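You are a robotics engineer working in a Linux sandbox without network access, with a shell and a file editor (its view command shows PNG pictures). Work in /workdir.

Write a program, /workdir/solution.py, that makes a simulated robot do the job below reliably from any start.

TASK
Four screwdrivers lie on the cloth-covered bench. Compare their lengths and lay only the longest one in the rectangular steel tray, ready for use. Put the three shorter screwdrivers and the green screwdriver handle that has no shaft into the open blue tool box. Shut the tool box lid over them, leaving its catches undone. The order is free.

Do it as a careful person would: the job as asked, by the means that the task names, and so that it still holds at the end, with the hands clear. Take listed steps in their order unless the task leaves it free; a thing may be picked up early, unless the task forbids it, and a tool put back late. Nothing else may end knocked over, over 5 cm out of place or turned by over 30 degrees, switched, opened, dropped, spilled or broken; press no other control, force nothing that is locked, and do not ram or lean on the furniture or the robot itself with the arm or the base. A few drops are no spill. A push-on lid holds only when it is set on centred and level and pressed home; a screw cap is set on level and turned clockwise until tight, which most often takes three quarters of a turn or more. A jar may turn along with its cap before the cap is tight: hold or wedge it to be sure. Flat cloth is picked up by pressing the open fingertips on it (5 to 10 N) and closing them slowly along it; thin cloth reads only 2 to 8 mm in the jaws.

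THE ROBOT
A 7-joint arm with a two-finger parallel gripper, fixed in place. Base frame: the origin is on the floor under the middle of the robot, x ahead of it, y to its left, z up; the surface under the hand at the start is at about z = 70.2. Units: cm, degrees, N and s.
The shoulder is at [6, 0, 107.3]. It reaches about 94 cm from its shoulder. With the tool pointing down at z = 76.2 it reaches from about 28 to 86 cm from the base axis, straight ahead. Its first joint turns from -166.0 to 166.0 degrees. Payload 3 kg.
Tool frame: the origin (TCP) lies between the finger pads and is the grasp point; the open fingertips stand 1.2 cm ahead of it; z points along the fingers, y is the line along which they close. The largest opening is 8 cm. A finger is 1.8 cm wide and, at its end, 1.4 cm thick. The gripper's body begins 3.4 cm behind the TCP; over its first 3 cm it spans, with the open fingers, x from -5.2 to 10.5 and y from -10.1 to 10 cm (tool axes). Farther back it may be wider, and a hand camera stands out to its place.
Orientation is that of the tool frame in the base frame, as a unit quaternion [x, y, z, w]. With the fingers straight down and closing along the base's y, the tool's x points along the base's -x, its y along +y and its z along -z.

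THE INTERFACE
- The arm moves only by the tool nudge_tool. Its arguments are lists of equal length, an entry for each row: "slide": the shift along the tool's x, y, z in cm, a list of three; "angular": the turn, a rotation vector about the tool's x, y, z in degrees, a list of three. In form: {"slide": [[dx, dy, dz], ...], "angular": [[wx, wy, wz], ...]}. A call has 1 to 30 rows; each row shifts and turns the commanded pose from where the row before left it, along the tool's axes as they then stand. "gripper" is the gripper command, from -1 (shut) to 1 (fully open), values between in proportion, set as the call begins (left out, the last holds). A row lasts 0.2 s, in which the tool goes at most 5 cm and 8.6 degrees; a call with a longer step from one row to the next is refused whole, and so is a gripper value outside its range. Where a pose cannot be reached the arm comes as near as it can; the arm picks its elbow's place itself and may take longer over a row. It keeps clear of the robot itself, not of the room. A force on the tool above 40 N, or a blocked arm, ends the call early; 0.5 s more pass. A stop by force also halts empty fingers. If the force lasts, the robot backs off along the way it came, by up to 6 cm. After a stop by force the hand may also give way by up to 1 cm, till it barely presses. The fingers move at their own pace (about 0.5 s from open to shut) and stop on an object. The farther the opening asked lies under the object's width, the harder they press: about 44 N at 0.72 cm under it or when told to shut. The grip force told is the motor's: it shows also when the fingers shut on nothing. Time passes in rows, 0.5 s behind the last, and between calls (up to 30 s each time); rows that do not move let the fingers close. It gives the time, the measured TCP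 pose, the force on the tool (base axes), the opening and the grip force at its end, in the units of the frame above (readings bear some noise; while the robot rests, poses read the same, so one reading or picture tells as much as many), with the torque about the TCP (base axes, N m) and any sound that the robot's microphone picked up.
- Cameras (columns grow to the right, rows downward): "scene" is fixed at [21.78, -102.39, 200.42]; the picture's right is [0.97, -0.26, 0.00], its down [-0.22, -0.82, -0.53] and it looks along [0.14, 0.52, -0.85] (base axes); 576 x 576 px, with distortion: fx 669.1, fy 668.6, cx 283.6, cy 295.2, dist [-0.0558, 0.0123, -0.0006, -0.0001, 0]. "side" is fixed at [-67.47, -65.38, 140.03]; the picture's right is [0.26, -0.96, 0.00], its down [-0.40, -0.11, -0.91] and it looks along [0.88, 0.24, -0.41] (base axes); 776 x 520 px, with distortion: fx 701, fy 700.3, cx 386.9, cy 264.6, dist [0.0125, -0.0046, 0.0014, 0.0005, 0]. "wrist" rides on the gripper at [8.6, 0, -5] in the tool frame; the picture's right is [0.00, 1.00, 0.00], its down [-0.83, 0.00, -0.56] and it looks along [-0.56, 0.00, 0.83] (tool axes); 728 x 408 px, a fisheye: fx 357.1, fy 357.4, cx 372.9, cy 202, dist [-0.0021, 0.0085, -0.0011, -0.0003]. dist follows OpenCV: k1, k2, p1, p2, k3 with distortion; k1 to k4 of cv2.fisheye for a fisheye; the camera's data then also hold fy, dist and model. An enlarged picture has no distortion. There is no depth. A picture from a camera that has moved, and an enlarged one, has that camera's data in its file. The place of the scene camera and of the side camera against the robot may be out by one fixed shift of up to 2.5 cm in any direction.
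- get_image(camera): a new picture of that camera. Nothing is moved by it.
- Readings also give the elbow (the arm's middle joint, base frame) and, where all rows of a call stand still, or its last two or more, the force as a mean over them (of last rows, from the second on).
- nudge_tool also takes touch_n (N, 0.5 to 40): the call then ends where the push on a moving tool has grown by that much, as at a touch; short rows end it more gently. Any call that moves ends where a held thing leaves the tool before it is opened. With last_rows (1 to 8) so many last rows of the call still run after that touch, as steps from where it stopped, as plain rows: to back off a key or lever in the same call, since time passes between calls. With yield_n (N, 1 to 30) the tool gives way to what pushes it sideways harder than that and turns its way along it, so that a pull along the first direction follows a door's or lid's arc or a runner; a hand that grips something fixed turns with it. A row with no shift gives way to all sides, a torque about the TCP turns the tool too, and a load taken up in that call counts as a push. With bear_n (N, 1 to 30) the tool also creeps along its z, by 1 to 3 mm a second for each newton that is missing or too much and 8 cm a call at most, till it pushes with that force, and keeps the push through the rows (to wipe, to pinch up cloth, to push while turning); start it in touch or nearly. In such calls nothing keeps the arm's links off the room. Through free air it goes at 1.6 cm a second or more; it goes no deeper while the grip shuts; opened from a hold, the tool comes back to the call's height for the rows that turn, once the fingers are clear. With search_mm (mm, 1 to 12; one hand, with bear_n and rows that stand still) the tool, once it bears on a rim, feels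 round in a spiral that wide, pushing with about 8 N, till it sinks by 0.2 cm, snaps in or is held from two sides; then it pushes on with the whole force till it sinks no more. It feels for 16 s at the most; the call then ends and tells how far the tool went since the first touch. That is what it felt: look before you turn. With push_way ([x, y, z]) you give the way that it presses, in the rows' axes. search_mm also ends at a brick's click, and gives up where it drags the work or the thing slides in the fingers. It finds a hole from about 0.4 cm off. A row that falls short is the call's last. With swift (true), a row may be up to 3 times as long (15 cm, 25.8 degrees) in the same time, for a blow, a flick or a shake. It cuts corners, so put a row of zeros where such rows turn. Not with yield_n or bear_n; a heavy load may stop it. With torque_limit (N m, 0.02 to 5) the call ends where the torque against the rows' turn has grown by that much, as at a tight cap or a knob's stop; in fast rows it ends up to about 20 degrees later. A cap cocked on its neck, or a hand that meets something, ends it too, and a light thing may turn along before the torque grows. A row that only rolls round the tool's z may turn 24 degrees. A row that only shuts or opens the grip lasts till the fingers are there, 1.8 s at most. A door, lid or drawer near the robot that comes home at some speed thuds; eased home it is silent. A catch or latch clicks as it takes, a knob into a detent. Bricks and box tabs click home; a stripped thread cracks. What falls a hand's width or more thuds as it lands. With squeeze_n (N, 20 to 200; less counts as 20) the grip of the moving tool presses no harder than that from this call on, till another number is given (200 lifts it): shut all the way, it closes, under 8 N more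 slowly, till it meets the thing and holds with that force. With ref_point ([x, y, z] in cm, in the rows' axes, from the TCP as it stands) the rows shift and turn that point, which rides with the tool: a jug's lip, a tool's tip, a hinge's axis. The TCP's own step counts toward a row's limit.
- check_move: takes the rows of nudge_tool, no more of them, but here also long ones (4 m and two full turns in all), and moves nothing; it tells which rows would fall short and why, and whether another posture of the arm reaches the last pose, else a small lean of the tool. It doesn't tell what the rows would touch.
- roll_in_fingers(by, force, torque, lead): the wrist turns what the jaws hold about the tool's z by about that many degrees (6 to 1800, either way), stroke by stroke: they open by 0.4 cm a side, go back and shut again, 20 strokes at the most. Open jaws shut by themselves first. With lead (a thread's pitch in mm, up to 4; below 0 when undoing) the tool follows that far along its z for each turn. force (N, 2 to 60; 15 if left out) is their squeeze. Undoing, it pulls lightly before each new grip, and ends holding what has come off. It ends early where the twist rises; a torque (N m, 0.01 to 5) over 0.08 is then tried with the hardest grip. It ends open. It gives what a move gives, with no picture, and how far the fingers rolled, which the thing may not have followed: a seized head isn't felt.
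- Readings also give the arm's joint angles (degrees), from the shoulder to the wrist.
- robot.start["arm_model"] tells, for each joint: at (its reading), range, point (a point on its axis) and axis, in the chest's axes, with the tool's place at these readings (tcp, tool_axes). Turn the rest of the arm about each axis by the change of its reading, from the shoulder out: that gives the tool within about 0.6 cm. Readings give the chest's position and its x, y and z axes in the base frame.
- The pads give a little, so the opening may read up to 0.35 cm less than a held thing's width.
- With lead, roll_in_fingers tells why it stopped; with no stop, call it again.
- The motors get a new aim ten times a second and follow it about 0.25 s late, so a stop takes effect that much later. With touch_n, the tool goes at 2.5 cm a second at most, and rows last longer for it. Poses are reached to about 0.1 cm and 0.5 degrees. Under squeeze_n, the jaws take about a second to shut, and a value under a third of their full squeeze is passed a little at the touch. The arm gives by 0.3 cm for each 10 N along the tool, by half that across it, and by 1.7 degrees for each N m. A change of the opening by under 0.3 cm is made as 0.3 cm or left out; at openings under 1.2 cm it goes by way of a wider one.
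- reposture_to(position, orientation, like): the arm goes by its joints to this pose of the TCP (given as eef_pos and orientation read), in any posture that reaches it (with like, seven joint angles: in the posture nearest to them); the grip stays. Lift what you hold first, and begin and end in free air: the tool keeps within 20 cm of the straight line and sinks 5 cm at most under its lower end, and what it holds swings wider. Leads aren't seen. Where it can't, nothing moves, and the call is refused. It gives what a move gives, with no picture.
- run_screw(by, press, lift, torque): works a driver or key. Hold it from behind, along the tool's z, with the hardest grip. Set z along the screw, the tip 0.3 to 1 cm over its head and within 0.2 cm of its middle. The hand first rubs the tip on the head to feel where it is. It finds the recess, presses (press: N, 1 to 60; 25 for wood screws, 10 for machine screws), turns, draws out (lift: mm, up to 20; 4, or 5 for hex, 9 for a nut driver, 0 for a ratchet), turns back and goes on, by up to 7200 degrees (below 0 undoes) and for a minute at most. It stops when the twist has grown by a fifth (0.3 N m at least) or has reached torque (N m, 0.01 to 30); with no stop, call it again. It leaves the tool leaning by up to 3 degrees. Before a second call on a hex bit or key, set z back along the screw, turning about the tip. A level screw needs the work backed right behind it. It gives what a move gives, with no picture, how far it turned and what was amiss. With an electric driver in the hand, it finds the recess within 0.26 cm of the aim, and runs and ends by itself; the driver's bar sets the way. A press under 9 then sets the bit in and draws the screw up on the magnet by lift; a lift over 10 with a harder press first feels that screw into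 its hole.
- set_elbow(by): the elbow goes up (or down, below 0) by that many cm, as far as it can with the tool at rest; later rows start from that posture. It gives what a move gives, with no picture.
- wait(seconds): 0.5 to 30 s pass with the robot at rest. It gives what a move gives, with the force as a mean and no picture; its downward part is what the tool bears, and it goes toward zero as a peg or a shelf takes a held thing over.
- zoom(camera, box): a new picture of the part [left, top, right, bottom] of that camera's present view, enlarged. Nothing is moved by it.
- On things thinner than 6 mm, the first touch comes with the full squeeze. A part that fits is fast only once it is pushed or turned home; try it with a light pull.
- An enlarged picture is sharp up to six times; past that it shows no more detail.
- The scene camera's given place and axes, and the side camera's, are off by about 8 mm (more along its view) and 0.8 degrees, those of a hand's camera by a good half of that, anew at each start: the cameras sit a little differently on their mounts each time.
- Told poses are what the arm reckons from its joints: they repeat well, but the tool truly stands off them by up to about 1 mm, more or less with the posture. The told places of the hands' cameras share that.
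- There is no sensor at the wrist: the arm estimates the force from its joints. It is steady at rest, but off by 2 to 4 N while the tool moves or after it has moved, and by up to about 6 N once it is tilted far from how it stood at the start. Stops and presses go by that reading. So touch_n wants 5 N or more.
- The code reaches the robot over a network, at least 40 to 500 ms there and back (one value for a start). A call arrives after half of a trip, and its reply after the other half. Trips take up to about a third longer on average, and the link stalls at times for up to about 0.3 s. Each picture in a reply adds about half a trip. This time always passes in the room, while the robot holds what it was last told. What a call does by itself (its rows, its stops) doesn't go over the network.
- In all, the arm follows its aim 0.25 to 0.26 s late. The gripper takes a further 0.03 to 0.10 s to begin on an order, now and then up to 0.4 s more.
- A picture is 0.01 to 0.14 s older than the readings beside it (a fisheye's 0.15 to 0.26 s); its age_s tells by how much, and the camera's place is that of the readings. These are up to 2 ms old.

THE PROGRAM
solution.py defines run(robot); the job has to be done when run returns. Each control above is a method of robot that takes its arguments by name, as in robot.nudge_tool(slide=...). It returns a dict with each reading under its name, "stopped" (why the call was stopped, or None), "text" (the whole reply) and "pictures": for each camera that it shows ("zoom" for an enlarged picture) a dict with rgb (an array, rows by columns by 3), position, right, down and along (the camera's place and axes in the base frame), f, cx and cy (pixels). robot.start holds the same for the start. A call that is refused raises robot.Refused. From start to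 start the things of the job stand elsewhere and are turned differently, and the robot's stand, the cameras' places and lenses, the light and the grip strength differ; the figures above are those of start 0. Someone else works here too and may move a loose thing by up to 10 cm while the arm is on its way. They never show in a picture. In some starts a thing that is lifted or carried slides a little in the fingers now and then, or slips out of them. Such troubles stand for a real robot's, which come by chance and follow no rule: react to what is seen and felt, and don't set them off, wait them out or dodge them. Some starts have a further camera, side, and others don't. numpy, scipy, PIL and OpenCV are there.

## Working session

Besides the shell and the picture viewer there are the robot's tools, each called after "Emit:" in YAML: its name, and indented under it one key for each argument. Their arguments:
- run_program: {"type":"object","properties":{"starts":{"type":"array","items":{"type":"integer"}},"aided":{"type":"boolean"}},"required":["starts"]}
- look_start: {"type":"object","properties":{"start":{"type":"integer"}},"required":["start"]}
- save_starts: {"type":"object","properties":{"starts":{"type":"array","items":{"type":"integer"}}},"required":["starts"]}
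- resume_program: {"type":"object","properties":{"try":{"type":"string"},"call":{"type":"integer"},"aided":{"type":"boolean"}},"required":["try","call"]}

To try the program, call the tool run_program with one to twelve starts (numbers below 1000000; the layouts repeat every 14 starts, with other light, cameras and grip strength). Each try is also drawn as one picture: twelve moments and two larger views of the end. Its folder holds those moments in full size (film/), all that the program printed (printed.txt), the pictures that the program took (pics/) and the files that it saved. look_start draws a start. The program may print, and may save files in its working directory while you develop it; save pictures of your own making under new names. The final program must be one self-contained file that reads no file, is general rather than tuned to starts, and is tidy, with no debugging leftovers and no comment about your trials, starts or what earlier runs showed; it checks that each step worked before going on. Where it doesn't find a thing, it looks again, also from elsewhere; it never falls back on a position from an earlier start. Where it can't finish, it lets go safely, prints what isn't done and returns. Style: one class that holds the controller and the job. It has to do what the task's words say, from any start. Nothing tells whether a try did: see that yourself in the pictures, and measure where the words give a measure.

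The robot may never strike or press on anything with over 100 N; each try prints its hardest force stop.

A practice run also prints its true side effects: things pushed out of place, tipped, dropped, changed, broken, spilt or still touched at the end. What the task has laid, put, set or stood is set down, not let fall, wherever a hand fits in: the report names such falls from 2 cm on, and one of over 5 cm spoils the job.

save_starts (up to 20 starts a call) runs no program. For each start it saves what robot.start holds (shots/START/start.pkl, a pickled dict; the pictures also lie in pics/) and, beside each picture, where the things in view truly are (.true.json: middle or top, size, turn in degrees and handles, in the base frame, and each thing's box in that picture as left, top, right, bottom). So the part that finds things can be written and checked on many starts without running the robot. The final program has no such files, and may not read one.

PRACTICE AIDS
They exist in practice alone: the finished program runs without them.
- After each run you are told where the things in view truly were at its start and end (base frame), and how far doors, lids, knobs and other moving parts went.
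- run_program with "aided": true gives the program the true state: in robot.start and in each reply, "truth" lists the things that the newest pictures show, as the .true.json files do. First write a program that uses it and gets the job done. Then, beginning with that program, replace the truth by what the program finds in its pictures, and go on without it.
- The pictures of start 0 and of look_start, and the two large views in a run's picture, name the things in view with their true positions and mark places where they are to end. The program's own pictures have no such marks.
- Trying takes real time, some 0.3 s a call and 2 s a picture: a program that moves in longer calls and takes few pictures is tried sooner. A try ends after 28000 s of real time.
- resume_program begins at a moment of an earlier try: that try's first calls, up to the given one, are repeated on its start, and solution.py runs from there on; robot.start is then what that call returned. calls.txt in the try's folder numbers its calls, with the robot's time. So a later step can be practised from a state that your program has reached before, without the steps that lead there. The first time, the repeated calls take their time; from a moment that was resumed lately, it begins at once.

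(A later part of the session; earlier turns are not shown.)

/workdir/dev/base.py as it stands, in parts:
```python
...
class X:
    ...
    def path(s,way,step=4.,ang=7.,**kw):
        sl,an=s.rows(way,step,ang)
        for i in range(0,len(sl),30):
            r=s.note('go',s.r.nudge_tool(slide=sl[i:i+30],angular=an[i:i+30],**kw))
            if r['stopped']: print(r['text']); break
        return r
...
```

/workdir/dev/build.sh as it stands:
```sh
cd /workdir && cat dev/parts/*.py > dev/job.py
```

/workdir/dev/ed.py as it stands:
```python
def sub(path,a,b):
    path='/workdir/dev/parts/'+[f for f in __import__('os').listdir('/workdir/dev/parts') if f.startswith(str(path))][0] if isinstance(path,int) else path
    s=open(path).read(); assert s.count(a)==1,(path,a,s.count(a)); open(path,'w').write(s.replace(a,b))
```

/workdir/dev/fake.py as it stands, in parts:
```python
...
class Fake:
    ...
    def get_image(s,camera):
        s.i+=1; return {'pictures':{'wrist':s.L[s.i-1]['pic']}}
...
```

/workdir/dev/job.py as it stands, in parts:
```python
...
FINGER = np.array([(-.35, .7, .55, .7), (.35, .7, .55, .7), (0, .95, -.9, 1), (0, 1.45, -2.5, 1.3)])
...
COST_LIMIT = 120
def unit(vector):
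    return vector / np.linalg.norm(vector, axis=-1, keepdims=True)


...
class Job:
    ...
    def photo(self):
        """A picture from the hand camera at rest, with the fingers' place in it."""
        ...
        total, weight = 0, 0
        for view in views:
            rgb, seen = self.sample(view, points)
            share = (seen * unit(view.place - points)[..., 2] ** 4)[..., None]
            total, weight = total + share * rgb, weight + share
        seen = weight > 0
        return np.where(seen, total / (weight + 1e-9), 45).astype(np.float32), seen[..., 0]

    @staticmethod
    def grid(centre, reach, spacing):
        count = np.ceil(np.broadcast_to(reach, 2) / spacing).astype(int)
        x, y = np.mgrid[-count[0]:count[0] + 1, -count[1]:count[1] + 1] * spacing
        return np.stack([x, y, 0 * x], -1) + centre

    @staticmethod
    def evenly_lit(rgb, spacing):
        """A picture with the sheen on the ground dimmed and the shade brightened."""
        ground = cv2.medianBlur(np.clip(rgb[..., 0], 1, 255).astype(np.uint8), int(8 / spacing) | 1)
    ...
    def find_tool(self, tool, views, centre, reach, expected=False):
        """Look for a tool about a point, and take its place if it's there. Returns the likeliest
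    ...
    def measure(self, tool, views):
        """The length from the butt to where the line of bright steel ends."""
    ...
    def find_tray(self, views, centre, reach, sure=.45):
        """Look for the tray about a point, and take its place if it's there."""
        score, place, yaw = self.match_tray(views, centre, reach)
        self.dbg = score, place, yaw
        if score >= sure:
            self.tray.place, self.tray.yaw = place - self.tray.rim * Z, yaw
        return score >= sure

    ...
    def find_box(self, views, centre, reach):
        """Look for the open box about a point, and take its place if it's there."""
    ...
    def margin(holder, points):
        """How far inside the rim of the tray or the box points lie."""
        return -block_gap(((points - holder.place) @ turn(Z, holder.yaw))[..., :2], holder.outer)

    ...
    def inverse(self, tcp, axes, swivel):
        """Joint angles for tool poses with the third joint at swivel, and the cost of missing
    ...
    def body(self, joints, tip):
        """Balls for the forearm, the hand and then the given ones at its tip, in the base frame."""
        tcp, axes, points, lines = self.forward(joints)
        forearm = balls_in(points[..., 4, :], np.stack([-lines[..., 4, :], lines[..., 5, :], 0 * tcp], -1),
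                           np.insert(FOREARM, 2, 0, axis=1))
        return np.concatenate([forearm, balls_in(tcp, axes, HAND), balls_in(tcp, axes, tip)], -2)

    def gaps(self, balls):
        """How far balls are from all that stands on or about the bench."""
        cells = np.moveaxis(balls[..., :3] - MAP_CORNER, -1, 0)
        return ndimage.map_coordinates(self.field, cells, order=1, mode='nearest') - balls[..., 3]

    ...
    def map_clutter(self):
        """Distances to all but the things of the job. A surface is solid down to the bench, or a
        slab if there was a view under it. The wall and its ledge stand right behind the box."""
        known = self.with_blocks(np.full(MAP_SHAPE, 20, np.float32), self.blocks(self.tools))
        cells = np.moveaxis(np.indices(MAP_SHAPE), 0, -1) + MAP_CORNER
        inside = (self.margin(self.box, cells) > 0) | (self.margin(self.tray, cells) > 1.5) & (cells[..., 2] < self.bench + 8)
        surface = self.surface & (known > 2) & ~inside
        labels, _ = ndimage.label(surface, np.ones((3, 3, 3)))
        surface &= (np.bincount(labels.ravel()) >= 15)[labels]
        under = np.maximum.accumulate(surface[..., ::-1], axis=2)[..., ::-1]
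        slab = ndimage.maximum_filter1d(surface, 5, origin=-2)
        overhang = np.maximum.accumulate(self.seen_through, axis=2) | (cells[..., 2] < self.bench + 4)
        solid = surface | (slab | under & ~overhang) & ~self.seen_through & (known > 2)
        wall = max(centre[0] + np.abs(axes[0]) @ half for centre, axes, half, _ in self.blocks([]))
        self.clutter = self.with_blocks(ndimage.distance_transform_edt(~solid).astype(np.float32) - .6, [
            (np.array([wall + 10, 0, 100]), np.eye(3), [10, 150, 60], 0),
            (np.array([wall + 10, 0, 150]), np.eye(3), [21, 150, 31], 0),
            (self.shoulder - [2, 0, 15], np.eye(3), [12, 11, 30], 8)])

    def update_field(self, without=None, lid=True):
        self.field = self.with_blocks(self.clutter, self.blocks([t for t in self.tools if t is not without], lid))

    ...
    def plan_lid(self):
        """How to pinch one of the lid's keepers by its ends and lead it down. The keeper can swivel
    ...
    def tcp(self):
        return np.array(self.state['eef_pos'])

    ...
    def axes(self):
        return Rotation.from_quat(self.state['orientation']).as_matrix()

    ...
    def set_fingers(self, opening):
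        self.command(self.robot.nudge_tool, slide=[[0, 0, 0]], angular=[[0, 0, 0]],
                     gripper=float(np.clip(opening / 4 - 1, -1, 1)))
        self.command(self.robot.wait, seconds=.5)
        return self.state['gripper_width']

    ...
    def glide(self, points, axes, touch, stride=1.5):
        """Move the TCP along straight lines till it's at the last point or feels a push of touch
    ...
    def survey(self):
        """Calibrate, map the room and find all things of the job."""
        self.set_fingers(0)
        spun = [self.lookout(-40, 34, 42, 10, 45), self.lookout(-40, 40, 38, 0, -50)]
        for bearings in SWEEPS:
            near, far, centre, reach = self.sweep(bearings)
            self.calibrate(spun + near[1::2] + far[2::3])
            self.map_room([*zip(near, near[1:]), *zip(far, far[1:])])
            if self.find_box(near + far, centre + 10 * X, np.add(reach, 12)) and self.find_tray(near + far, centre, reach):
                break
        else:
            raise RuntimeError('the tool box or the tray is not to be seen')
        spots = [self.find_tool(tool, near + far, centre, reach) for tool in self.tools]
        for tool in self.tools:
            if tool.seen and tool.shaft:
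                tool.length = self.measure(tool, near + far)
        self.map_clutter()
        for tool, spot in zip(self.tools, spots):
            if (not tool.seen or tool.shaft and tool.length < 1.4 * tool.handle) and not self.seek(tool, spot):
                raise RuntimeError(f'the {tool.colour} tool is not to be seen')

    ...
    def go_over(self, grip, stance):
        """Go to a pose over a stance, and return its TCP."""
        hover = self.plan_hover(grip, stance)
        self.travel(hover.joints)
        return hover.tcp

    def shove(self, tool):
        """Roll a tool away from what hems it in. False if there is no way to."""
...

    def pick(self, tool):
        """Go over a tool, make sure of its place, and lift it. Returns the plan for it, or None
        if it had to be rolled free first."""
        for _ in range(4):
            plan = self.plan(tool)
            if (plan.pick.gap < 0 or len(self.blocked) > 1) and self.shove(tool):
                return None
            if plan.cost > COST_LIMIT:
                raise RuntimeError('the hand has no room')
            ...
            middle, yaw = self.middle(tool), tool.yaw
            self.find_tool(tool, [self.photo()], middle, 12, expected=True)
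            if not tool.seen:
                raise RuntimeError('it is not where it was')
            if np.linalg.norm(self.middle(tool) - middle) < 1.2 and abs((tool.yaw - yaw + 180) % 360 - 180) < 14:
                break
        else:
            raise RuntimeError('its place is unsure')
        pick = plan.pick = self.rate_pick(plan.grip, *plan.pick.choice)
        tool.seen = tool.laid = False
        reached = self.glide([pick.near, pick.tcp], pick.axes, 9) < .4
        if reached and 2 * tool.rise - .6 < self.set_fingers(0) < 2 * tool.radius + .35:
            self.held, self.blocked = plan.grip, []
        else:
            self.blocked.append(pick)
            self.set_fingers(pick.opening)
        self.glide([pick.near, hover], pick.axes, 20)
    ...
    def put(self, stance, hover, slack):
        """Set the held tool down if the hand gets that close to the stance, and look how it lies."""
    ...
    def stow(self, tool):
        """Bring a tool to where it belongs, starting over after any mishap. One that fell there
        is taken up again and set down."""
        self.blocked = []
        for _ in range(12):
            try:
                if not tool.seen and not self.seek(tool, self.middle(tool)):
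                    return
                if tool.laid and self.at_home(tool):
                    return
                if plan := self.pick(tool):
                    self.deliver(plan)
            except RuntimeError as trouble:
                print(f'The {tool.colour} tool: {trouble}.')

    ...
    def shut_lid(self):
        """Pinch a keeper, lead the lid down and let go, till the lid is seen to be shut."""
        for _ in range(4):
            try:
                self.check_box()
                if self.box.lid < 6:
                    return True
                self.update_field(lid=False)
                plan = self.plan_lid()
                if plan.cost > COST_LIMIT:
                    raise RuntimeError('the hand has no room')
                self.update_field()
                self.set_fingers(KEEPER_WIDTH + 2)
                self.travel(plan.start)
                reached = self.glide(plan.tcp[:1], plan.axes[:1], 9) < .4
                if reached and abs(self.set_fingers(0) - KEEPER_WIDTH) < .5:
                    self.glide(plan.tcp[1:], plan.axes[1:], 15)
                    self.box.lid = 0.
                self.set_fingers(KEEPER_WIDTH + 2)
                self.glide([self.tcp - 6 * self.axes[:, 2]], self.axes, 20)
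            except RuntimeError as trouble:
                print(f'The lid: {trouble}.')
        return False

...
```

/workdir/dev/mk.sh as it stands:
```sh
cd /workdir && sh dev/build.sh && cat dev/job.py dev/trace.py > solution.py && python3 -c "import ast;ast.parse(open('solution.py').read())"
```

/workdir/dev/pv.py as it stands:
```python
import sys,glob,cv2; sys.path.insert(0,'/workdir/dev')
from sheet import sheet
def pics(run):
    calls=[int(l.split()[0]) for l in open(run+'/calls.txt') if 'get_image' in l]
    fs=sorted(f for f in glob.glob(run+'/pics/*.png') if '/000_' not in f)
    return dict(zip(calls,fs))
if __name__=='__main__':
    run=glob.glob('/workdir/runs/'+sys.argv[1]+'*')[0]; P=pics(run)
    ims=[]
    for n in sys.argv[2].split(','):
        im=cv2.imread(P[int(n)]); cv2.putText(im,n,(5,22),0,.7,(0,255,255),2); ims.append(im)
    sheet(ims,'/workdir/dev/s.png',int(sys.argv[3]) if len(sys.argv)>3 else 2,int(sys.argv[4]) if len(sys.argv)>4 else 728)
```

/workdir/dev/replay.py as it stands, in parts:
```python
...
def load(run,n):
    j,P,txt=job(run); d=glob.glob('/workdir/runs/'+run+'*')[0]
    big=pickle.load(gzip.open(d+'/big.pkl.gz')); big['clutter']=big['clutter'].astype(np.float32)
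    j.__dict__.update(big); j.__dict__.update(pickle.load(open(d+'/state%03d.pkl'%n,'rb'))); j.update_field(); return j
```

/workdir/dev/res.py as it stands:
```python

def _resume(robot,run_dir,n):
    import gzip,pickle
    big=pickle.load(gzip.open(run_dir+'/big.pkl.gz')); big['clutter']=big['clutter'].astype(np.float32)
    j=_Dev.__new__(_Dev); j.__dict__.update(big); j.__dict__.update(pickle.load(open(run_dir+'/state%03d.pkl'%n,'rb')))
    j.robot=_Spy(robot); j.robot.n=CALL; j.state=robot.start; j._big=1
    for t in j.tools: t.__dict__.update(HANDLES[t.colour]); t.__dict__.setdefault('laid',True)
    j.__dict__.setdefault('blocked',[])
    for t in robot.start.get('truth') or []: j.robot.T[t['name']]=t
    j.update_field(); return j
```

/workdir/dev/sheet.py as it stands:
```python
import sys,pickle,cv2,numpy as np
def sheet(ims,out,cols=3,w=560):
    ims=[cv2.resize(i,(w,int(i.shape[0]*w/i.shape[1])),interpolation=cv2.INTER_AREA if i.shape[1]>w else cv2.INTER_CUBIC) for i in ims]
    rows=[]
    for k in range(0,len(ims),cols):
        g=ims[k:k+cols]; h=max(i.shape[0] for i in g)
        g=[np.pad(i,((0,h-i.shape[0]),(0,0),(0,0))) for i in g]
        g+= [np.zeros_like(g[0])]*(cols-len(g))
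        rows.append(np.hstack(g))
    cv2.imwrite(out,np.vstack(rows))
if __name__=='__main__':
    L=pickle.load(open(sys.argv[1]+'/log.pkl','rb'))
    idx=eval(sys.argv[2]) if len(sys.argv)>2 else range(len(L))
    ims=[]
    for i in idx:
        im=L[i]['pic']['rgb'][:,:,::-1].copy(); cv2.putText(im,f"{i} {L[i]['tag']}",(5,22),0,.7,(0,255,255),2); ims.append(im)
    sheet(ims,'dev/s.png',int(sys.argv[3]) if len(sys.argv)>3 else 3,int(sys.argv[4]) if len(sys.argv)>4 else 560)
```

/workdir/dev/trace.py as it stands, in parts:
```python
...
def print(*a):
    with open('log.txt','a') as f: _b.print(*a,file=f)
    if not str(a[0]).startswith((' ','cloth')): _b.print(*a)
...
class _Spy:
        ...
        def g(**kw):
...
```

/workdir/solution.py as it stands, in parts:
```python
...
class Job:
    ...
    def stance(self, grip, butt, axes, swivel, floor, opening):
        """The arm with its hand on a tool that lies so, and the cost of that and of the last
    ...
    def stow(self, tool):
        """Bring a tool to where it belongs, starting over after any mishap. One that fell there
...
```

View /workdir/dev/s.png

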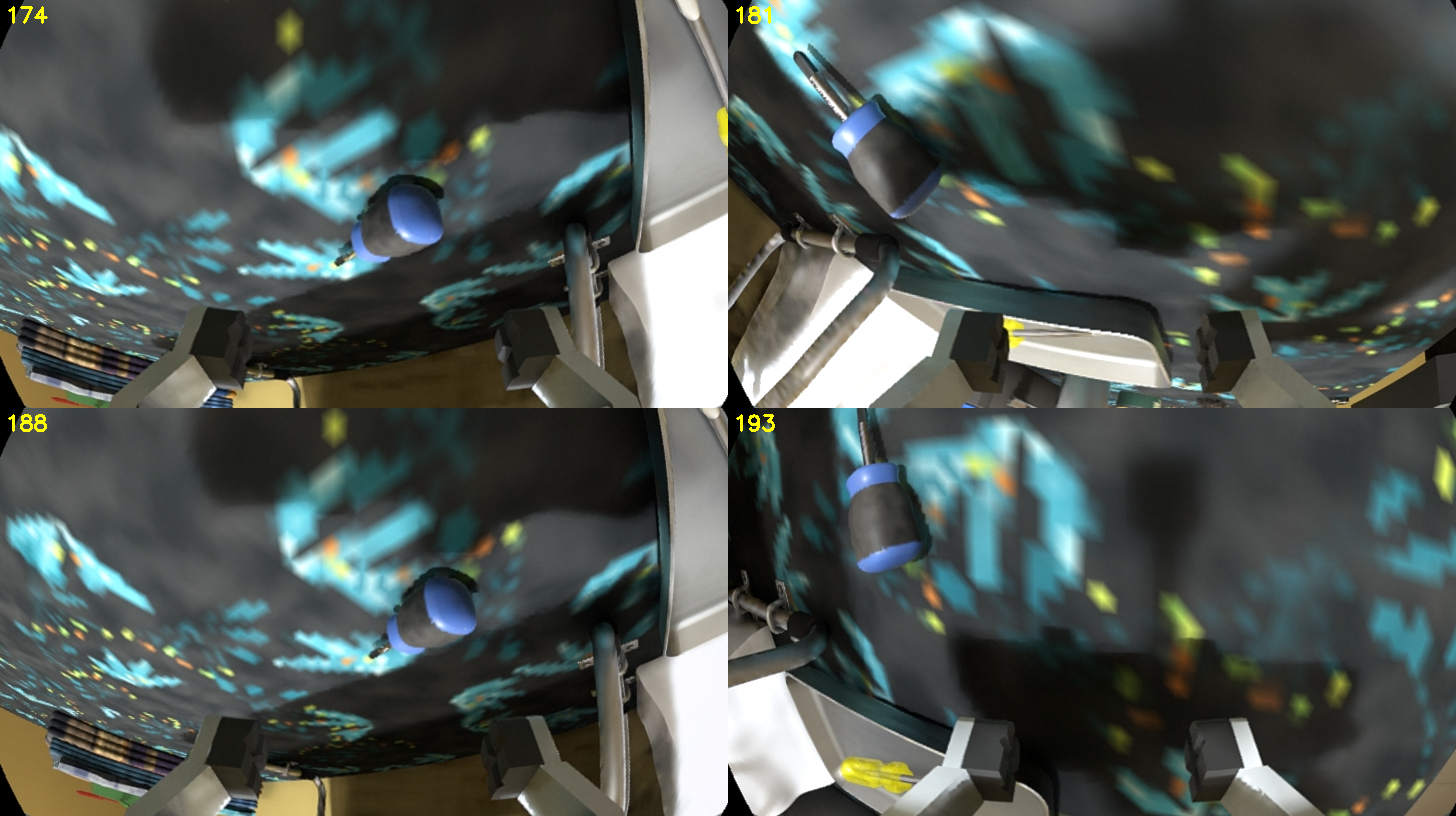

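```bash
cd /workdir; cat > /tmp/sl.py <<'EOF'
import sys; sys.path.insert(0,'/workdir/dev')
import numpy as np, glob, re, json
from pv import pics
rows=[]
for run in sorted(glob.glob('/workdir/runs/019_*')+glob.glob('/workdir/runs/026_*')):
    P=pics(run); txt=open(run+'/log.txt').read()
    for m in re.finditer(r'find (\d+) (\w+) (\d+) (\S+) (\[.*?\]) \S+ \((\[.*?\]), (-?\d+)\)',txt):
        n=int(m[1]); p=np.array(eval(m[5])); e=eval(m[6]); a=int(m[7])
        if m[2]=='green' and abs(a)>90: a=(a+90)%180-90
        if p[0]>68 and p[1]>-30: continue
        if m[3]=='1':
            c=np.array(json.load(open(P[n][:-4]+'.json'))['position']); s=np.degrees(np.arctan2(np.linalg.norm(c[:2]-p),c[2]-71.5))
        else: s=-int(m[3])
        rows.append((m[2],s,float(m[4]),abs(e[0]),abs(e[1]),abs(a)))
for col in ('yellow','brown','red','green','blue'):
    for lo,hi in ((-20,-10),(-4,-1),(0,20),(20,30),(30,38),(38,46),(46,90)):
        r=np.array([x[2:] for x in rows if x[0]==col and lo<=x[1]<hi])
        if len(r): print(col,(lo,hi),len(r),'score',r[:,0].min(),'mean',r[:,1:].mean(0).round(2),'max',r[:,1:].max(0))
EOF
python3 /tmp/sl.py; sed -n 72,84p runs/026_start90/log.txt | cut -c1-190
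```

```text
yellow (-20, -10) 16 score 1.04 mean [0.08 0.06 0.38] max [0.2 0.2 1. ]
yellow (-4, -1) 15 score 1.0 mean [0.06 0.07 0.47] max [0.2 0.2 1. ]
yellow (20, 30) 10 score 0.85 mean [0.51 0.07 0.4 ] max [0.7 0.2 2. ]
yellow (30, 38) 16 score 0.67 mean [0.34 0.08 0.38] max [0.9 0.2 2. ]
yellow (38, 46) 4 score 0.97 mean [0.3 0.1 0.5] max [0.5 0.2 1. ]
brown (-20, -10) 16 score 0.93 mean [0.14 0.04 0.06] max [0.5 0.1 1. ]
brown (20, 30) 16 score 0.92 mean [0.33 0.11 0.38] max [0.5 0.2 1. ]
red (-20, -10) 16 score 1.06 mean [0.09 0.05 0.38] max [0.3 0.1 1. ]
red (0, 20) 4 score 1.12 mean [0.2  0.08 0.25] max [0.3 0.1 1. ]
red (20, 30) 10 score 0.86 mean [0.36 0.1  0.3 ] max [0.5 0.3 1. ]
red (30, 38) 1 score 0.98 mean [0.3 0.  0. ] max [0.3 0.  0. ]
red (38, 46) 1 score 1.1 mean [0.4 0.1 0. ] max [0.4 0.1 0. ]
green (-20, -10) 16 score 0.7 mean [0.19 0.11 0.75] max [0.5 0.4 2. ]
green (0, 20) 10 score 0.7 mean [0.26 0.04 0.2 ] max [0.4 0.1 1. ]
green (20, 30) 6 score 0.5 mean [0.12 0.07 0.5 ] max [0.3 0.1 2. ]
blue (-20, -10) 16 score 0.61 mean [0.21 0.09 3.75] max [0.7 0.2 8. ]
blue (-4, -1) 14 score -0.18 mean [0.3  0.46 4.14] max [ 3.6  5.2 34. ]
blue (0, 20) 19 score 0.77 mean [0.31 0.42 3.05] max [ 0.4  0.7 16. ]
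blue (20, 30) 13 score 0.79 mean [0.33 0.22 1.92] max [0.5 0.8 5. ]
blue (30, 38) 9 score 0.66 mean [0.52 0.12 1.22] max [0.7 0.6 4. ]
blue (38, 46) 1 score 0.69 mean [0.7 0.  2. ] max [0.7 0.  2. ]
blue (46, 90) 30 score 0.47 mean [ 1.12  1.46 23.97] max [ 2.   2.4 43. ]
  plan 266 blue [18.1, 21.1, 16.8, 13.5] pick [0.0, 23.7, 0.7, 0.8, 6.5] [141.0, -20.0, -0.0] 1.58 put [80.8, -1.2, 73.4] [174.0, -11.0, 9.0] fall 0.77 gap 0.33 39
  find 273 blue 1 0.62 [60.3, -50.99] -86.0 ([1.2, 1.2, 0.1], -17)
  plan 273 blue [71.5, 84.8, 65.4, 125.9] pick [14.6, 0.7, 0.2, 0.7, 19.5] [-88.0, 11.0, 15.0] -0.0 put [84.2, -1.0, 74.2] [-148.0, 8.0, 8.0] fall 1.08 gap 0.38 39
  SHOVE 273 blue 7.65 [-3.99, -0.28, -0.0] [-169.0, -21.0, 14.0]
  shut 275 0.0 27.1 [0.0, 1.2, -0.5]
   STOP 277 nudge_tool stopped in row 9: the force on the tool changed by as much as was asked; the commanded pose now lies on the row's line, as far along as the tool got [59.03, -49.25, 75
  glide short 277 0.59 [0.8, 1.2, 0.9]
      T 278 stubby screwdriver [59.5, -52.3, 71.8] -> [57.2, -52.4, 73.1] -73.0 65
      T 279 stubby screwdriver [57.2, -52.4, 73.1] -> [57.4, -53.3, 71.8] -74.0 64
  glide short 279 0.37 [0.6, 0.5, -1.0]
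  find 291 blue 3 1.03 [56.97, -51.16] -68.0 ([-0.1, 0.2, 0.1], 6)
  length blue 7.9
  plan 291 blue [17.4, 21.8, 14.2, 14.0] pick [0.0, 23.6, 0.8, 0.9, 6.1] [136.0, -20.0, -0.0] 1.56 put [80.9, -1.1, 73.8] [172.0, -9.0, 7.0] fall 0.95 gap 0.45 39
```

```bash
cd /workdir; grep -n "blue [23] -\?0\.[0-5]" runs/026*/log.txt runs/019*/log.txt| cut -c1-150; sed -n 40,62p runs/026_start85/log.txt | cut -c1-170; grep -n -B3 -A8 "STOP 218" runs/026_start86/log.txt | cut -c1-250; grep -c thud runs/026*/log.txt
```

```text
runs/026_start90/log.txt:162:  find 534 blue 2 -0.18 [52.83, -56.22] -108.0 ([3.6, -5.2, 0.1], -34)
      T 163 stubby screwdriver [35.8, -72.5, 71.8] -> [38.4, -81.7, 71.8] -79.0 0
  shut 165 0.0 26.2 [0.1, -1.1, -0.8]
The blue tool: the fingers missed it.
  find 177 blue 3 1.04 [37.92, -79.92] -79.0 ([0.3, -0.1, 0.1], 0)
  length blue 7.6
  plan 177 blue [16.1, 20.0, 11.7, 14.5] pick [0.0, -0.3, 0.8, 0.8, 1.5] [-79.0, 25.0, 0.0] 13.75 put [84.8, -11.7, 75.0] [-147.0, 5.0, 7.0] fall 1.66 gap 0.51 39
  find 183 blue 1 0.77 [37.76, -79.59] -78.0 ([-0.1, -0.2, 0.1], 1)
  shut 186 3.51 35.5 [0.6, -1.7, -1.8]
  inhand  195 [0.1, 0.0, -0.0] 22 3.51
      T 197 stubby screwdriver [82.2, -13.4, 73.9] -> [82.7, -13.6, 72.2] -140.0 0
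  find 201 blue 1 0.81 [84.59, -12.0] -140.9 ([-0.4, -0.0, 0.1], -1)
  tray 209 0.4 [62.17, -39.68, 73.0] 167.0
  box 218 [83.96, -4.2, -90.08, 93.12] 3 [(3.3, 0.13)]
  find 224 yellow 2 1.03 [57.64, -36.23] -36.65 ([-0.2, 0.1, -0.0], 0)
  find 224 brown 2 0.73 [80.25, 1.49] -11.75 ([-0.1, -0.4, 0.0], 2)
  find 224 red 2 1.03 [80.77, -5.46] 20.51 ([-0.2, -0.1, 0.0], 1)
  find 224 green 2 0.8 [84.03, -8.56] -157.69 ([0.2, 0.1, -0.0], -1)
  find 224 blue 2 0.78 [84.34, -12.5] -144.9 ([0.1, 0.2, 0.1], -5)
  box 234 [83.96, -4.22, -89.98, 93.17] 3 [(3.1, 0.12)]
  lidplan 234 [43.6, 31.2, 16.5, 12.6] 4.72 [94.28, -14.22, 98.92] [0.0, 35.0, 0.0] [0.0, 26.0, 0.0]
  shut 242 3.59 34.9 [0.1, 1.6, 0.8]
      T 243 tool box lid [97.7, -4.1, 88.7] -> [83.8, -4.3, 84.1] 2.4 
      T 243 tool box right catch [72.5, -14.1, 76.7] -> [72.5, -14.4, 76.7] 80.0 
57-      T 218 tool box right catch [66.6, -2.9, 76.7] -> [65.9, -3.0, 76.7] 80.0 
58-      T 218 tool box [76.5, 8.6, 75.0] -> [75.9, 8.5, 75.0] -82.0 0
59-      T 218 tool box left catch [63.8, 17.0, 76.7] -> [63.3, 16.8, 76.7] 80.0 
60:   STOP 218 nudge_tool stopped in row 20: the force on the tool changed by as much as was asked; the commanded pose now lies on the row's line, as far along as the tool got [72.24, -2.06, 92.79] [-2.2, 1.2, -0.4] 3.58
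61-  glide short 218 12.42 [-2.2, 1.2, -0.4]
62-      T 219 tool box lid [80.3, 9.0, 88.7] -> [79.7, 8.9, 88.3] 34.2 
63-      T 221 tool box lid [79.5, 8.9, 88.2] -> [75.7, 8.4, 83.8] -0.0 
64-   SOUND 221 heard: thud
65-  box 231 [75.67, 8.32, -82.39, 3.34] 3 [(7.1, 0.2)]
66-cloth [31.0, 32.0, 29.0]
67-end 231 496.3 777.18 [-0.62, -0.38, -0.03, 0.07, 0.07, -0.58] 70.2
runs/026_start85/log.txt:1
runs/026_start86/log.txt:1
runs/026_start87/log.txt:1
runs/026_start89/log.txt:1
runs/026_start90/log.txt:1
runs/026_start92/log.txt:1
runs/026_start94/log.txt:1
runs/026_start97/log.txt:1
```

```bash
cd /workdir; python3 - <<'EOF'
import sys; sys.path.insert(0,'dev')
from ed import sub
s=open('dev/parts/7_job.py').read()
a=s.index('    def pick(self, tool):'); b=s.index("        pick = plan.pick = self.rate_pick")
s=s[:a]+'''    def pick(self, tool, wary):
        """Go over a tool, make sure of its place if wary, and lift it. Returns the plan for it,
        or None if it had to be rolled free first."""
        plan = self.plan(tool)
        if (plan.pick.gap < 0 or len(self.blocked) > 1) and self.shove(tool):
            return None
        if plan.cost > COST_LIMIT:
            raise RuntimeError('the hand has no room')
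        self.set_fingers(plan.pick.opening)
        hover = self.go_over(plan.grip, plan.pick)
        if wary and not self.tool_stayed(tool):
            raise RuntimeError('it is not where it was')
'''+s[b:]
open('dev/parts/7_job.py','w').write(s)
sub(7,'''    @staticmethod
    def middle(tool):''','''    def tool_stayed(self, tool):
        """Whether a tool is still seen where it was. Only a steep view tells its place anew."""
        view, middle, butt, yaw = self.photo(), self.middle(tool), tool.butt, tool.yaw
        self.find_tool(tool, [view], middle, 12, expected=True)
        moved = np.linalg.norm(self.middle(tool) - middle)
        if unit(view.place - middle)[2] > .76:
            tool.seen &= moved < 1.2 and abs((tool.yaw - yaw + 180) % 360 - 180) < 14
        elif moved < 3.5:
            tool.butt, tool.yaw = butt, yaw
        else:
            tool.seen = False
        return tool.seen

    @staticmethod
    def middle(tool):''')
sub(7,"""        for _ in range(12):
            try:
                if not tool.seen and""","""        for attempt in range(12):
            try:
                if not tool.seen and""")
sub(7,"if plan := self.pick(tool):","if plan := self.pick(tool, wary=attempt % 3 < 2):")
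sub(7,"self.glide(plan.tcp[1:], plan.axes[1:], 15)","self.glide(plan.tcp[1:], plan.axes[1:], 25)")
EOF
sh dev/mk.sh
cat > /tmp/t.py <<'EOF'
import sys,glob,re; sys.path.insert(0,'/workdir/dev')
import numpy as np, replay, job
from job import *
for run in sorted(glob.glob('/workdir/runs/026*')):
    n=max(int(f[-7:-4]) for f in glob.glob(run+'/state*')); j=replay.load(run.split('/')[-1],n)
    j.update_field(lid=False); p=j.plan_lid()
    q,s=j.inverse(p.tcp[-1],p.axes[-1],p.start[2]); g=j.gaps(j.body(q,FINGER[:0]))
    print(run[-2:],round(float(p.end),1),round(p.cost,1),g.min().round(1),g.argmin(),np.degrees(np.arcsin(p.axes[[0,-1],2,0])).round())
EOF
python3 /tmp/t.py
```

```text
85 4.7 12.6 1.9 30 [35. 26.]
86 1.5 13.5 1.4 30 [41. 34.]
87 5.3 12.5 1.9 30 [35. 27.]
89 1.5 14.3 1.8 30 [42. 26.]
90 5.1 12.2 1.8 30 [35. 27.]
92 4.3 13.2 1.9 30 [40. 31.]
94 3.0 12.4 1.7 30 [37. 25.]
97 5.7 15.0 1.9 30 [39. 28.]
```

```bash
cd /workdir; cat > dev/rest.py <<'EOF'
def run(robot):
    j=_resume(robot,RUN,STATE)
    j.robot.start['pictures']=robot.get_image(camera='wrist')['pictures']
    for t in j.tools:
        if t.colour in COLS: j.stow(t)
EOF
sh dev/mk.sh; cat dev/res.py >> solution.py; echo "CALL=166; RUN='/workdir/runs/026_start90'; STATE=166; COLS=['blue']" >> solution.py; cat dev/rest.py >> solution.py
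```

```text
(no output)
```

Emit:
resume_program:
  try: "026_start90"
  call: 166
  aided: true

```text
start 90: the program ran to its end; ended at 697 s after 162 calls; force stops 0; side effects: none; picture: runs/027_start90/film.png
truly, at the start (base frame, cm): large screwdriver middle [28.8, -21.7, 71.5], turned -110.0 degrees; tool tray top [62.8, -28.9, 70.6], turned 179.0 degrees; thin screwdriver middle [37.2, -34.4, 70.9], turned 91.0 degrees; toolbox top [84.0, 5.3, 70.6], turned -90.0 degrees; short screwdriver middle [45.5, -11.3, 71.1], turned -165.0 degrees; stubby screwdriver middle [59.5, -52.3, 71.8], turned -69.0 degrees; screwdriver handle middle [45.2, -64.4, 71.3], turned 81.0 degrees; tool box lid middle [97.7, 5.3, 88.8], turned to 92.6 degrees (shut 0.0, open 105.0)
truly, at the end (base frame, cm): large screwdriver middle [62.7, -29.4, 71.9], turned -155.0 degrees; tool tray top [62.8, -28.9, 70.6], turned 179.0 degrees; thin screwdriver middle [83.7, 11.2, 71.3], turned -12.0 degrees; toolbox top [84.0, 5.3, 70.6], turned -90.0 degrees; short screwdriver middle [82.5, 7.7, 71.5], turned -7.0 degrees; stubby screwdriver middle [83.5, -2.7, 72.2], turned -29.0 degrees; screwdriver handle middle [84.9, 2.5, 71.7], turned 160.0 degrees; tool box lid middle [97.7, 5.3, 88.8], turned to 92.6 degrees (shut 0.0, open 105.0); tool box right catch middle [72.5, -4.7, 76.7], turned to 80.0 degrees (shut 0.0, open 80.0); tool box middle [83.9, 5.3, 75.0], turned -90.0 degrees; steel plate middle [68.5, 3.8, 70.4], turned -87.0 degrees; tool box left catch middle [72.5, 15.3, 76.7], turned to 80.0 degrees (shut 0.0, open 80.0); steel tumbler middle [64.0, -5.7, 75.2], turned -90.0 degrees; grease tin middle [58.0, 4.3, 71.6], turned -80.0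 degrees; cloth bag middle [91.8, -27.3, 82.4]; spray bottle middle [60.0, 18.2, 83.7], turned -30.0 degrees
truly, parts that move: tool box lid turns from 0 (shut) to 105 (open) degrees: 92.6 at the start, 92.6 to 92.6 on the way, 92.6 at the end; spray bottle trigger turns from 0 (shut) to 20 (open) degrees: -0 at the start, -0 to -0 on the way, -0 at the end; tool box right catch turns from 0 (shut) to 80 (open) degrees: 80 at the start, 80 to 80 on the way, 80 at the end; tool box left catch turns from 0 (shut) to 80 (open) degrees: 80 at the start, 80 to 80 on the way, 80 at the end; kitchen scale tare button slides from 0 (shut) to 2 (open) mm: -0 at the start, -0 to -0 on the way, -0 at the end; bulb switch rocker turns from -7 (shut) to 7 (open) degrees: 7 at the start, 7 to 7 on the way, 7 at the end
The blue tool: the fingers missed it.
The blue tool: the fingers missed it.
The blue tool: the fingers missed it.
The blue tool: the fingers missed it.
```

```bash
cd /workdir; cat runs/027*/log.txt | cut -c1-200
```

```text
  plan 166 blue [27.4, 32.3, 25.4, 23.1] pick [2.4, 35.0, 0.7, 0.9, 2.7] [143.0, -20.0, -3.0] 1.2 put [81.0, -0.9, 74.1] [172.0, -8.0, 4.0] fall 1.0 gap 0.49 39
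  find 174 blue 1 0.64 [60.5, -51.17] -88.0 ([1.4, 1.3, 0.1], -19)
      T 176 stubby screwdriver [59.5, -52.3, 71.8] -> [59.7, -52.1, 71.8] -70.0 1
  shut 177 4.29 34.7 [0.9, 0.6, 1.7]
The blue tool: the fingers missed it.
  find 190 blue 3 1.01 [59.08, -50.17] -72.0 ([0.1, 0.1, 0.1], -2)
  length blue 7.8
  plan 190 blue [30.5, 55.6, 25.9, 49.3] pick [5.1, 32.8, 0.7, 0.9, 10.2] [-41.0, 18.0, 5.0] 1.1 put [84.7, -0.8, 74.7] [-147.0, 4.0, 2.0] fall 1.25 gap 0.71 39
  tight way 192 [0.0, 0.0] [4.0, 20.0] 21.39 1.18
  find 199 blue 1 0.4 [58.59, -50.25] -80.0 ([-0.0, -0.4, 0.1], -10)
  shut 202 3.99 34.7 [0.2, 1.6, 0.6]
The blue tool: the fingers missed it.
  find 215 blue 3 0.89 [59.09, -50.33] -245.0 ([0.0, 0.2, 0.1], -177)
  length blue 8.2
  plan 215 blue [49.3, 26.5, 53.1, 27.0] pick [-1.8, 35.0, 0.8, 0.5, 18.7] [-31.0, 24.0, 2.0] 1.15 put [85.1, -3.4, 72.6] [-32.0, 26.0, -7.0] fall 0.18 gap 0.48 45
  SHOVE 215 blue 5.81 [-3.63, -1.69, 0.0] [-170.0, -21.0, 8.0]
  shut 217 0.0 27.5 [-0.5, 1.7, -0.8]
   STOP 220 nudge_tool stopped in row 9: the force on the tool changed by as much as was asked; the commanded pose now lies on the row's line, as far along as the tool got [58.2, -50.68, 75.03] [0.8, 
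  glide short 220 0.4 [0.8, 1.6, 1.5]
      T 221 stubby screwdriver [59.7, -52.3, 71.8] -> [59.1, -52.6, 71.8] -69.0 22
  find 235 blue 3 0.95 [58.34, -50.5] -426.0 ([-0.1, 0.0, 0.1], 3)
  length blue 7.9
  plan 235 blue [23.8, 24.5, 23.7, 16.9] pick [0.0, 31.0, 0.7, 0.9, 8.0] [145.0, -20.0, -0.0] 1.51 put [80.7, -1.2, 73.4] [175.0, -11.0, 10.0] fall 0.75 gap 0.39 39
  tight way 237 [0.0, 9.0] [8.0, 9.0] 3.88 0.95
  find 243 blue 1 0.62 [60.01, -51.17] -452.0 ([1.1, 1.4, 0.1], -23)
  shut 246 4.19 35.2 [-0.9, 0.6, 2.4]
The blue tool: the fingers missed it.
  find 263 blue 3 0.95 [58.42, -50.42] -427.0 ([-0.1, 0.1, 0.1], 2)
  length blue 7.9
  plan 263 blue [22.6, 37.4, 21.1, 31.1] pick [1.8, 29.4, 0.8, 0.8, 6.0] [-38.0, 18.0, 2.0] 1.27 put [84.1, -0.9, 74.1] [-143.0, 8.0, 5.0] fall 1.17 gap 0.42 39
  tight way 265 [0.0, 9.0] [4.0, 20.0] 26.13 0.9
  find 270 blue 1 0.51 [58.25, -50.67] -427.0 ([0.1, -0.1, 0.1], 2)
  shut 273 4.12 34.8 [-0.4, 1.3, 0.7]
The blue tool: the fingers missed it.
  tight way 276 [4.0, 20.0] [0.0, 0.0] 26.04 0.89
  find 286 blue 3 0.97 [58.42, -50.75] -426.0 ([0.0, 0.1, 0.1], 1)
  length blue 7.9
  plan 286 blue [23.2, 36.3, 29.3, 30.1] pick [9.4, 7.8, 0.7, 0.7, 15.4] [-67.0, 44.0, 13.0] 1.06 put [83.6, -0.1, 75.8] [-27.0, 24.0, -11.0] fall 1.67 gap 1.07 43
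  SHOVE 286 blue 2.92 [-3.65, -1.63, -0.0] [-172.0, -16.0, 3.0]
  shut 288 0.0 26.5 [0.4, 1.5, 0.0]
      T 292 stubby screwdriver [59.1, -52.7, 71.8] -> [58.1, -53.4, 71.8] -64.0 64
  find 305 blue 3 1.02 [57.34, -51.33] -418.0 ([-0.1, 0.2, 0.1], 6)
  length blue 7.9
  plan 305 blue [15.5, 18.6, 13.9, 11.0] pick [0.1, 15.0, 0.8, 0.8, 7.2] [137.0, -20.0, -0.0] 1.55 put [80.8, -1.2, 73.8] [173.0, -9.0, 7.0] fall 0.95 gap 0.48 39
  find 311 blue 1 0.38 [59.51, -52.25] -452.0 ([1.7, 1.8, 0.1], -28)
  shut 314 3.6 35.0 [1.2, 0.9, 1.0]
  inhand  321 [-0.1, -0.9, 0.1] 59 3.56
      T 323 stubby screwdriver [83.8, -2.6, 73.4] -> [83.5, -2.7, 72.2] -29.0 64
  find 327 blue 1 0.66 [82.32, -1.44] -29.23 ([0.5, 0.5, 0.1], 0)
```

```bash
cd /workdir; python3 - <<'EOF'
import sys; sys.path.insert(0,'dev')
from ed import sub
sub(5,"skew=(-35, 35)","skew=(-20, 20)")
EOF
sh dev/mk.sh; grep -h "  plan " runs/019*/log.txt runs/026*/log.txt | python3 -c "
import sys,re
for l in sys.stdin:
    m=re.search(r'pick (\[.*?\])',l)
    if m and abs(eval(m[1])[1])>12 and 'blue' not in l: print(l[:150])
"
cat > /tmp/t.py <<'EOF'
import sys,glob,re; sys.path.insert(0,'/workdir/dev')
import numpy as np, replay, job
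from job import *
for run,n,c in [('026_start90',166,4),('026_start90',166,4),('019_start76',165,4),('019_start76',165,4),('026_start97',104,2)]:
    j=replay.load(run,n); j.random=np.random.default_rng(); j.blocked=[]; t=j.tools[c]; p=j.plan(t)
    print(run,t.colour,j.dbg,np.array(p.pick.choice).round(1),'pitch',np.degrees(np.arcsin(p.pick.axes[2,0])).round(),'gap',p.pick.gap.round(2),'fall',p.put.fall.round(1))
EOF
python3 /tmp/t.py; grep -n -A4 "plan .* blue" runs/019_start76/log.txt | cut -c1-170
```

```text
  plan 104 red [29.7, 27.9, 28.9, 31.5] pick [-2.3, -16.6, 0.7, 0.5, 3.9] [-43.0, 31.0, 3.0] 0.09 put [77.7, 9.6, 72.5] [-12.0, 30.0, -4.0] fall 0.23 
026_start90 blue [25.9, 35.9, 33.7, 28.7] [ 8.8 18.4  0.7  0.8 16.8] pitch 42.0 gap 1.05 fall 1.7
026_start90 blue [25.9, 35.8, 31.8, 28.9] [ 8.9 18.3  0.7  0.8 17.5] pitch 42.0 gap 1.05 fall 1.6
019_start76 blue [34.0, 41.0, 31.3, 38.1] [17.1 -0.6  0.5  0.7 11.4] pitch 11.0 gap 0.38 fall 0.9
019_start76 blue [33.9, 41.6, 31.4, 38.4] [16.  -0.1  0.5  0.9 22. ] pitch 10.0 gap 0.31 fall 1.1
026_start97 red [28.0, 33.5, 30.5, 30.2] [-5.2 -1.7  0.9  0.6 -4.2] pitch -16.0 gap 0.59 fall 0.0
37:  plan 165 blue [27.3, 31.4, 28.0, 28.9] pick [6.1, 25.3, 0.6, 0.9, 33.4] [-52.0, 45.0, 9.0] 1.3 put [83.4, -0.7, 75.6] [-27.0, 24.0, -10.0] fall 1.67 gap 0.94 43
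38-  find 175 blue 1 0.81 [59.09, -50.26] -53.0 ([0.1, 0.3, 0.1], 16)
39:  plan 175 blue [23.7, 23.1, 19.9, 20.0] pick [4.9, 19.3, 0.8, 0.8, 15.3] [-36.0, 21.0, 5.0] 1.43 put [84.3, -1.1, 75.0] [-145.0, 5.0, 4.0] fall 1.48 gap 0.86 39
40-  find 183 blue 1 0.79 [58.75, -50.1] -74.0 ([-0.2, 0.1, 0.1], -5)
41:  plan 183 blue [27.3, 33.8, 31.1, 31.1] pick [4.6, 26.9, 0.8, 0.8, 23.1] [-52.0, 45.0, 6.0] 1.19 put [83.6, -0.6, 75.5] [-27.0, 25.0, -11.0] fall 1.66 gap 0.76 43
42-  find 190 blue 1 0.87 [58.75, -50.35] -72.0 ([0.0, -0.0, 0.1], -3)
43-  shut 193 3.91 26.1 [1.3, 0.0, 2.9]
44-  inhand  201 [-0.1, -1.1, -0.0] 23 3.85
45-      T 203 stubby screwdriver [85.5, -3.4, 74.1] -> [85.0, -3.6, 72.2] -58.0 0
```

```bash
cd /workdir; python3 - <<'EOF'
import sys; sys.path.insert(0,'dev')
from ed import sub
sub(7,"< 2 * tool.radius + .35:","< 2 * tool.radius + .5:")
sub(7,"            self.set_fingers(stance.opening)\n","            self.set_fingers(self.state['gripper_width'] + .9)\n")
EOF
sh dev/mk.sh; cat dev/res.py >> solution.py; echo "CALL=166; RUN='/workdir/runs/026_start90'; STATE=166; COLS=['blue']" >> solution.py; cat dev/rest.py >> solution.py
```

```text
(no output)
```

Emit:
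resume_program:
  try: "026_start90"
  call: 166
  aided: true

```text
start 90: the program ran to its end; ended at 408 s after 26 calls; force stops 0; side effects: none; picture: runs/028_start90/film.png
truly, at the start (base frame, cm): large screwdriver middle [28.8, -21.7, 71.5], turned -110.0 degrees; tool tray top [62.8, -28.9, 70.6], turned 179.0 degrees; thin screwdriver middle [37.2, -34.4, 70.9], turned 91.0 degrees; toolbox top [84.0, 5.3, 70.6], turned -90.0 degrees; short screwdriver middle [45.5, -11.3, 71.1], turned -165.0 degrees; stubby screwdriver middle [59.5, -52.3, 71.8], turned -69.0 degrees; screwdriver handle middle [45.2, -64.4, 71.3], turned 81.0 degrees; tool box lid middle [97.7, 5.3, 88.8], turned to 92.6 degrees (shut 0.0, open 105.0)
truly, at the end (base frame, cm): large screwdriver middle [62.7, -29.4, 71.9], turned -155.0 degrees; tool tray top [62.8, -28.9, 70.6], turned 179.0 degrees; thin screwdriver middle [83.7, 11.2, 71.3], turned -12.0 degrees; toolbox top [84.0, 5.3, 70.6], turned -90.0 degrees; short screwdriver middle [82.5, 7.7, 71.5], turned -7.0 degrees; stubby screwdriver middle [84.6, -3.2, 72.2], turned -40.0 degrees; screwdriver handle middle [84.9, 2.5, 71.7], turned 160.0 degrees; tool box lid middle [97.7, 5.3, 88.8], turned to 92.6 degrees (shut 0.0, open 105.0); tool box right catch middle [72.5, -4.7, 76.7], turned to 80.0 degrees (shut 0.0, open 80.0); tool box middle [83.9, 5.3, 75.0], turned -90.0 degrees; tool box left catch middle [72.5, 15.3, 76.7], turned to 80.0 degrees (shut 0.0, open 80.0); steel plate middle [68.5, 3.8, 70.4], turned -87.0 degrees; steel tumbler middle [64.0, -5.7, 75.2], turned -90.0 degrees; cloth bag middle [91.8, -27.3, 82.4]; grease tin middle [58.0, 4.3, 71.6], turned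 -80.0 degrees; spray bottle middle [60.0, 18.2, 83.7], turned -30.0 degrees
truly, parts that move: tool box lid turns from 0 (shut) to 105 (open) degrees: 92.6 at the start, 92.6 to 92.6 on the way, 92.6 at the end; tool box right catch turns from 0 (shut) to 80 (open) degrees: 80 at the start, 80 to 80 on the way, 80 at the end; tool box left catch turns from 0 (shut) to 80 (open) degrees: 80 at the start, 80 to 80 on the way, 80 at the end; spray bottle trigger turns from 0 (shut) to 20 (open) degrees: -0 at the start, -0 to -0 on the way, -0 at the end
```

```bash
cd /workdir; cat runs/028*/log.txt | cut -c1-200
```

```text
  plan 166 blue [26.1, 35.6, 29.9, 28.9] pick [8.8, 18.0, 0.6, 0.9, 16.3] [-61.0, 41.0, 12.0] 1.03 put [83.3, -0.5, 75.7] [-25.0, 22.0, -8.0] fall 1.64 gap 1.12 43
  find 175 blue 1 0.89 [58.67, -50.26] -71.0 ([-0.1, -0.0, 0.1], -2)
  shut 178 3.8 35.2 [-0.2, 0.8, 1.9]
  inhand  185 [0.0, -0.8, -1.4] 26 3.23
      T 187 stubby screwdriver [85.3, -2.9, 72.8] -> [84.6, -3.2, 72.2] -40.0 0
  find 191 blue 1 0.7 [82.89, -1.71] -40.92 ([-0.2, 0.0, 0.1], -1)
```

```bash
cd /workdir; python3 - <<'EOF'
import sys; sys.path.insert(0,'dev')
from ed import sub
sub(5,"""        inside = (self.margin(self.box, cells) > 0) | (self.margin(self.tray, cells) > 1.5) & (cells[..., 2] < self.bench + 8)
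        surface = self.surface & (known > 2) & ~inside
""","""        in_tray = (self.margin(self.tray, cells) > 1.5) & (cells[..., 2] < self.bench + 8)
        surface = self.surface & (known > 2) & ~in_tray & (self.margin(self.box, cells) <= 0)
""")
sub(7,"""            if self.find_box(near + far, centre + 10 * X, np.add(reach, 12)) and self.find_tray(near + far, centre, reach):
                break
        else:
            raise RuntimeError('the tool box or the tray is not to be seen')
        spots = [self.find_tool(tool, near + far, centre, reach) for tool in self.tools]
        for tool in self.tools:
            if tool.seen and tool.shaft:
                tool.length = self.measure(tool, near + far)
""","""            views = near + far
            if self.find_box(views, centre + 10 * X, np.add(reach, 12)) and self.find_tray(views, centre, reach):
                break
        else:
            raise RuntimeError('the tool box or the tray is not to be seen')
        spots = [self.find_tool(tool, views, centre, reach) for tool in self.tools]
        for tool in self.tools:
            if tool.seen and tool.shaft:
                tool.length = self.measure(tool, views)
""")
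EOF
cat > dev/final.sh <<'EOF'
cd /workdir && sh dev/build.sh && grep -v 'self\.dbg' dev/job.py > solution.py && python3 -c "import solution" && rm -rf __pycache__
EOF
sh dev/final.sh; wc -l solution.py; awk 'length>120{print FNR": "length}' solution.py; python3 -m pyflakes solution.py 2>&1 | head; grep -n -i "dbg\|truth\|start[0-9]\|open(" solution.py; grep -h "length " runs/026*/log.txt runs/019*/log.txt | awk '{a[$2]=a[$2]" "$3} END{for(k in a) print k, a[k]}'
```

```text
1223 solution.py
python3.13: No module named pyflakes
brown  14.0 14.1 14.4 14.4 14.2 14.1 14.1 13.9 13.8 14.0 14.2 14.3 14.1 14.0 14.2 14.1
red  10.9 11.3 11.3 11.4 10.9 11.3 10.8 11.3 10.5 11.2 11.1 11.0 10.8 10.7 10.8 10.8
yellow  22.8 22.7 22.8 23.0 22.7 22.8 22.8 22.8 23.0 22.8 22.7 22.7 22.8 22.7 22.8 22.8
blue  5.3 8.0 7.6 8.6 5.5 8.1 8.1 5.3 8.0 7.9 8.0 7.7 7.6 7.8 5.3 8.0 8.5 7.7 7.1 7.9 5.3 8.0 8.1 9.1 7.9 8.3 8.1 9.2 9.5
```

```bash
cd /workdir; python3 - <<'EOF'
import ast,re
src=open('solution.py').read(); tree=ast.parse(src)
for n in ast.walk(tree):
    if isinstance(n,ast.FunctionDef):
        if len(re.findall(r'\b'+n.name+r'\b',src))<2: print('unused def',n.name)
        names=[x for x in ast.walk(n) if isinstance(x,ast.Name)]
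        st={x.id for x in names if isinstance(x.ctx,ast.Store)}|{a.arg for a in n.args.args}; ld={x.id for x in names if isinstance(x.ctx,ast.Load)}
        if st-ld-{'_'}: print(n.name,st-ld-{'_'})
for n in tree.body:
    if isinstance(n,ast.Assign):
        for x in ast.walk(n.targets[0]):
            if isinstance(x,ast.Name) and len(re.findall(r'\b'+x.id+r'\b',src))<2: print('unused',x.id)
EOF
cp solution.py dev/final_v1.py
```

```text
unused def __init__
lid_frame {'self'}
```

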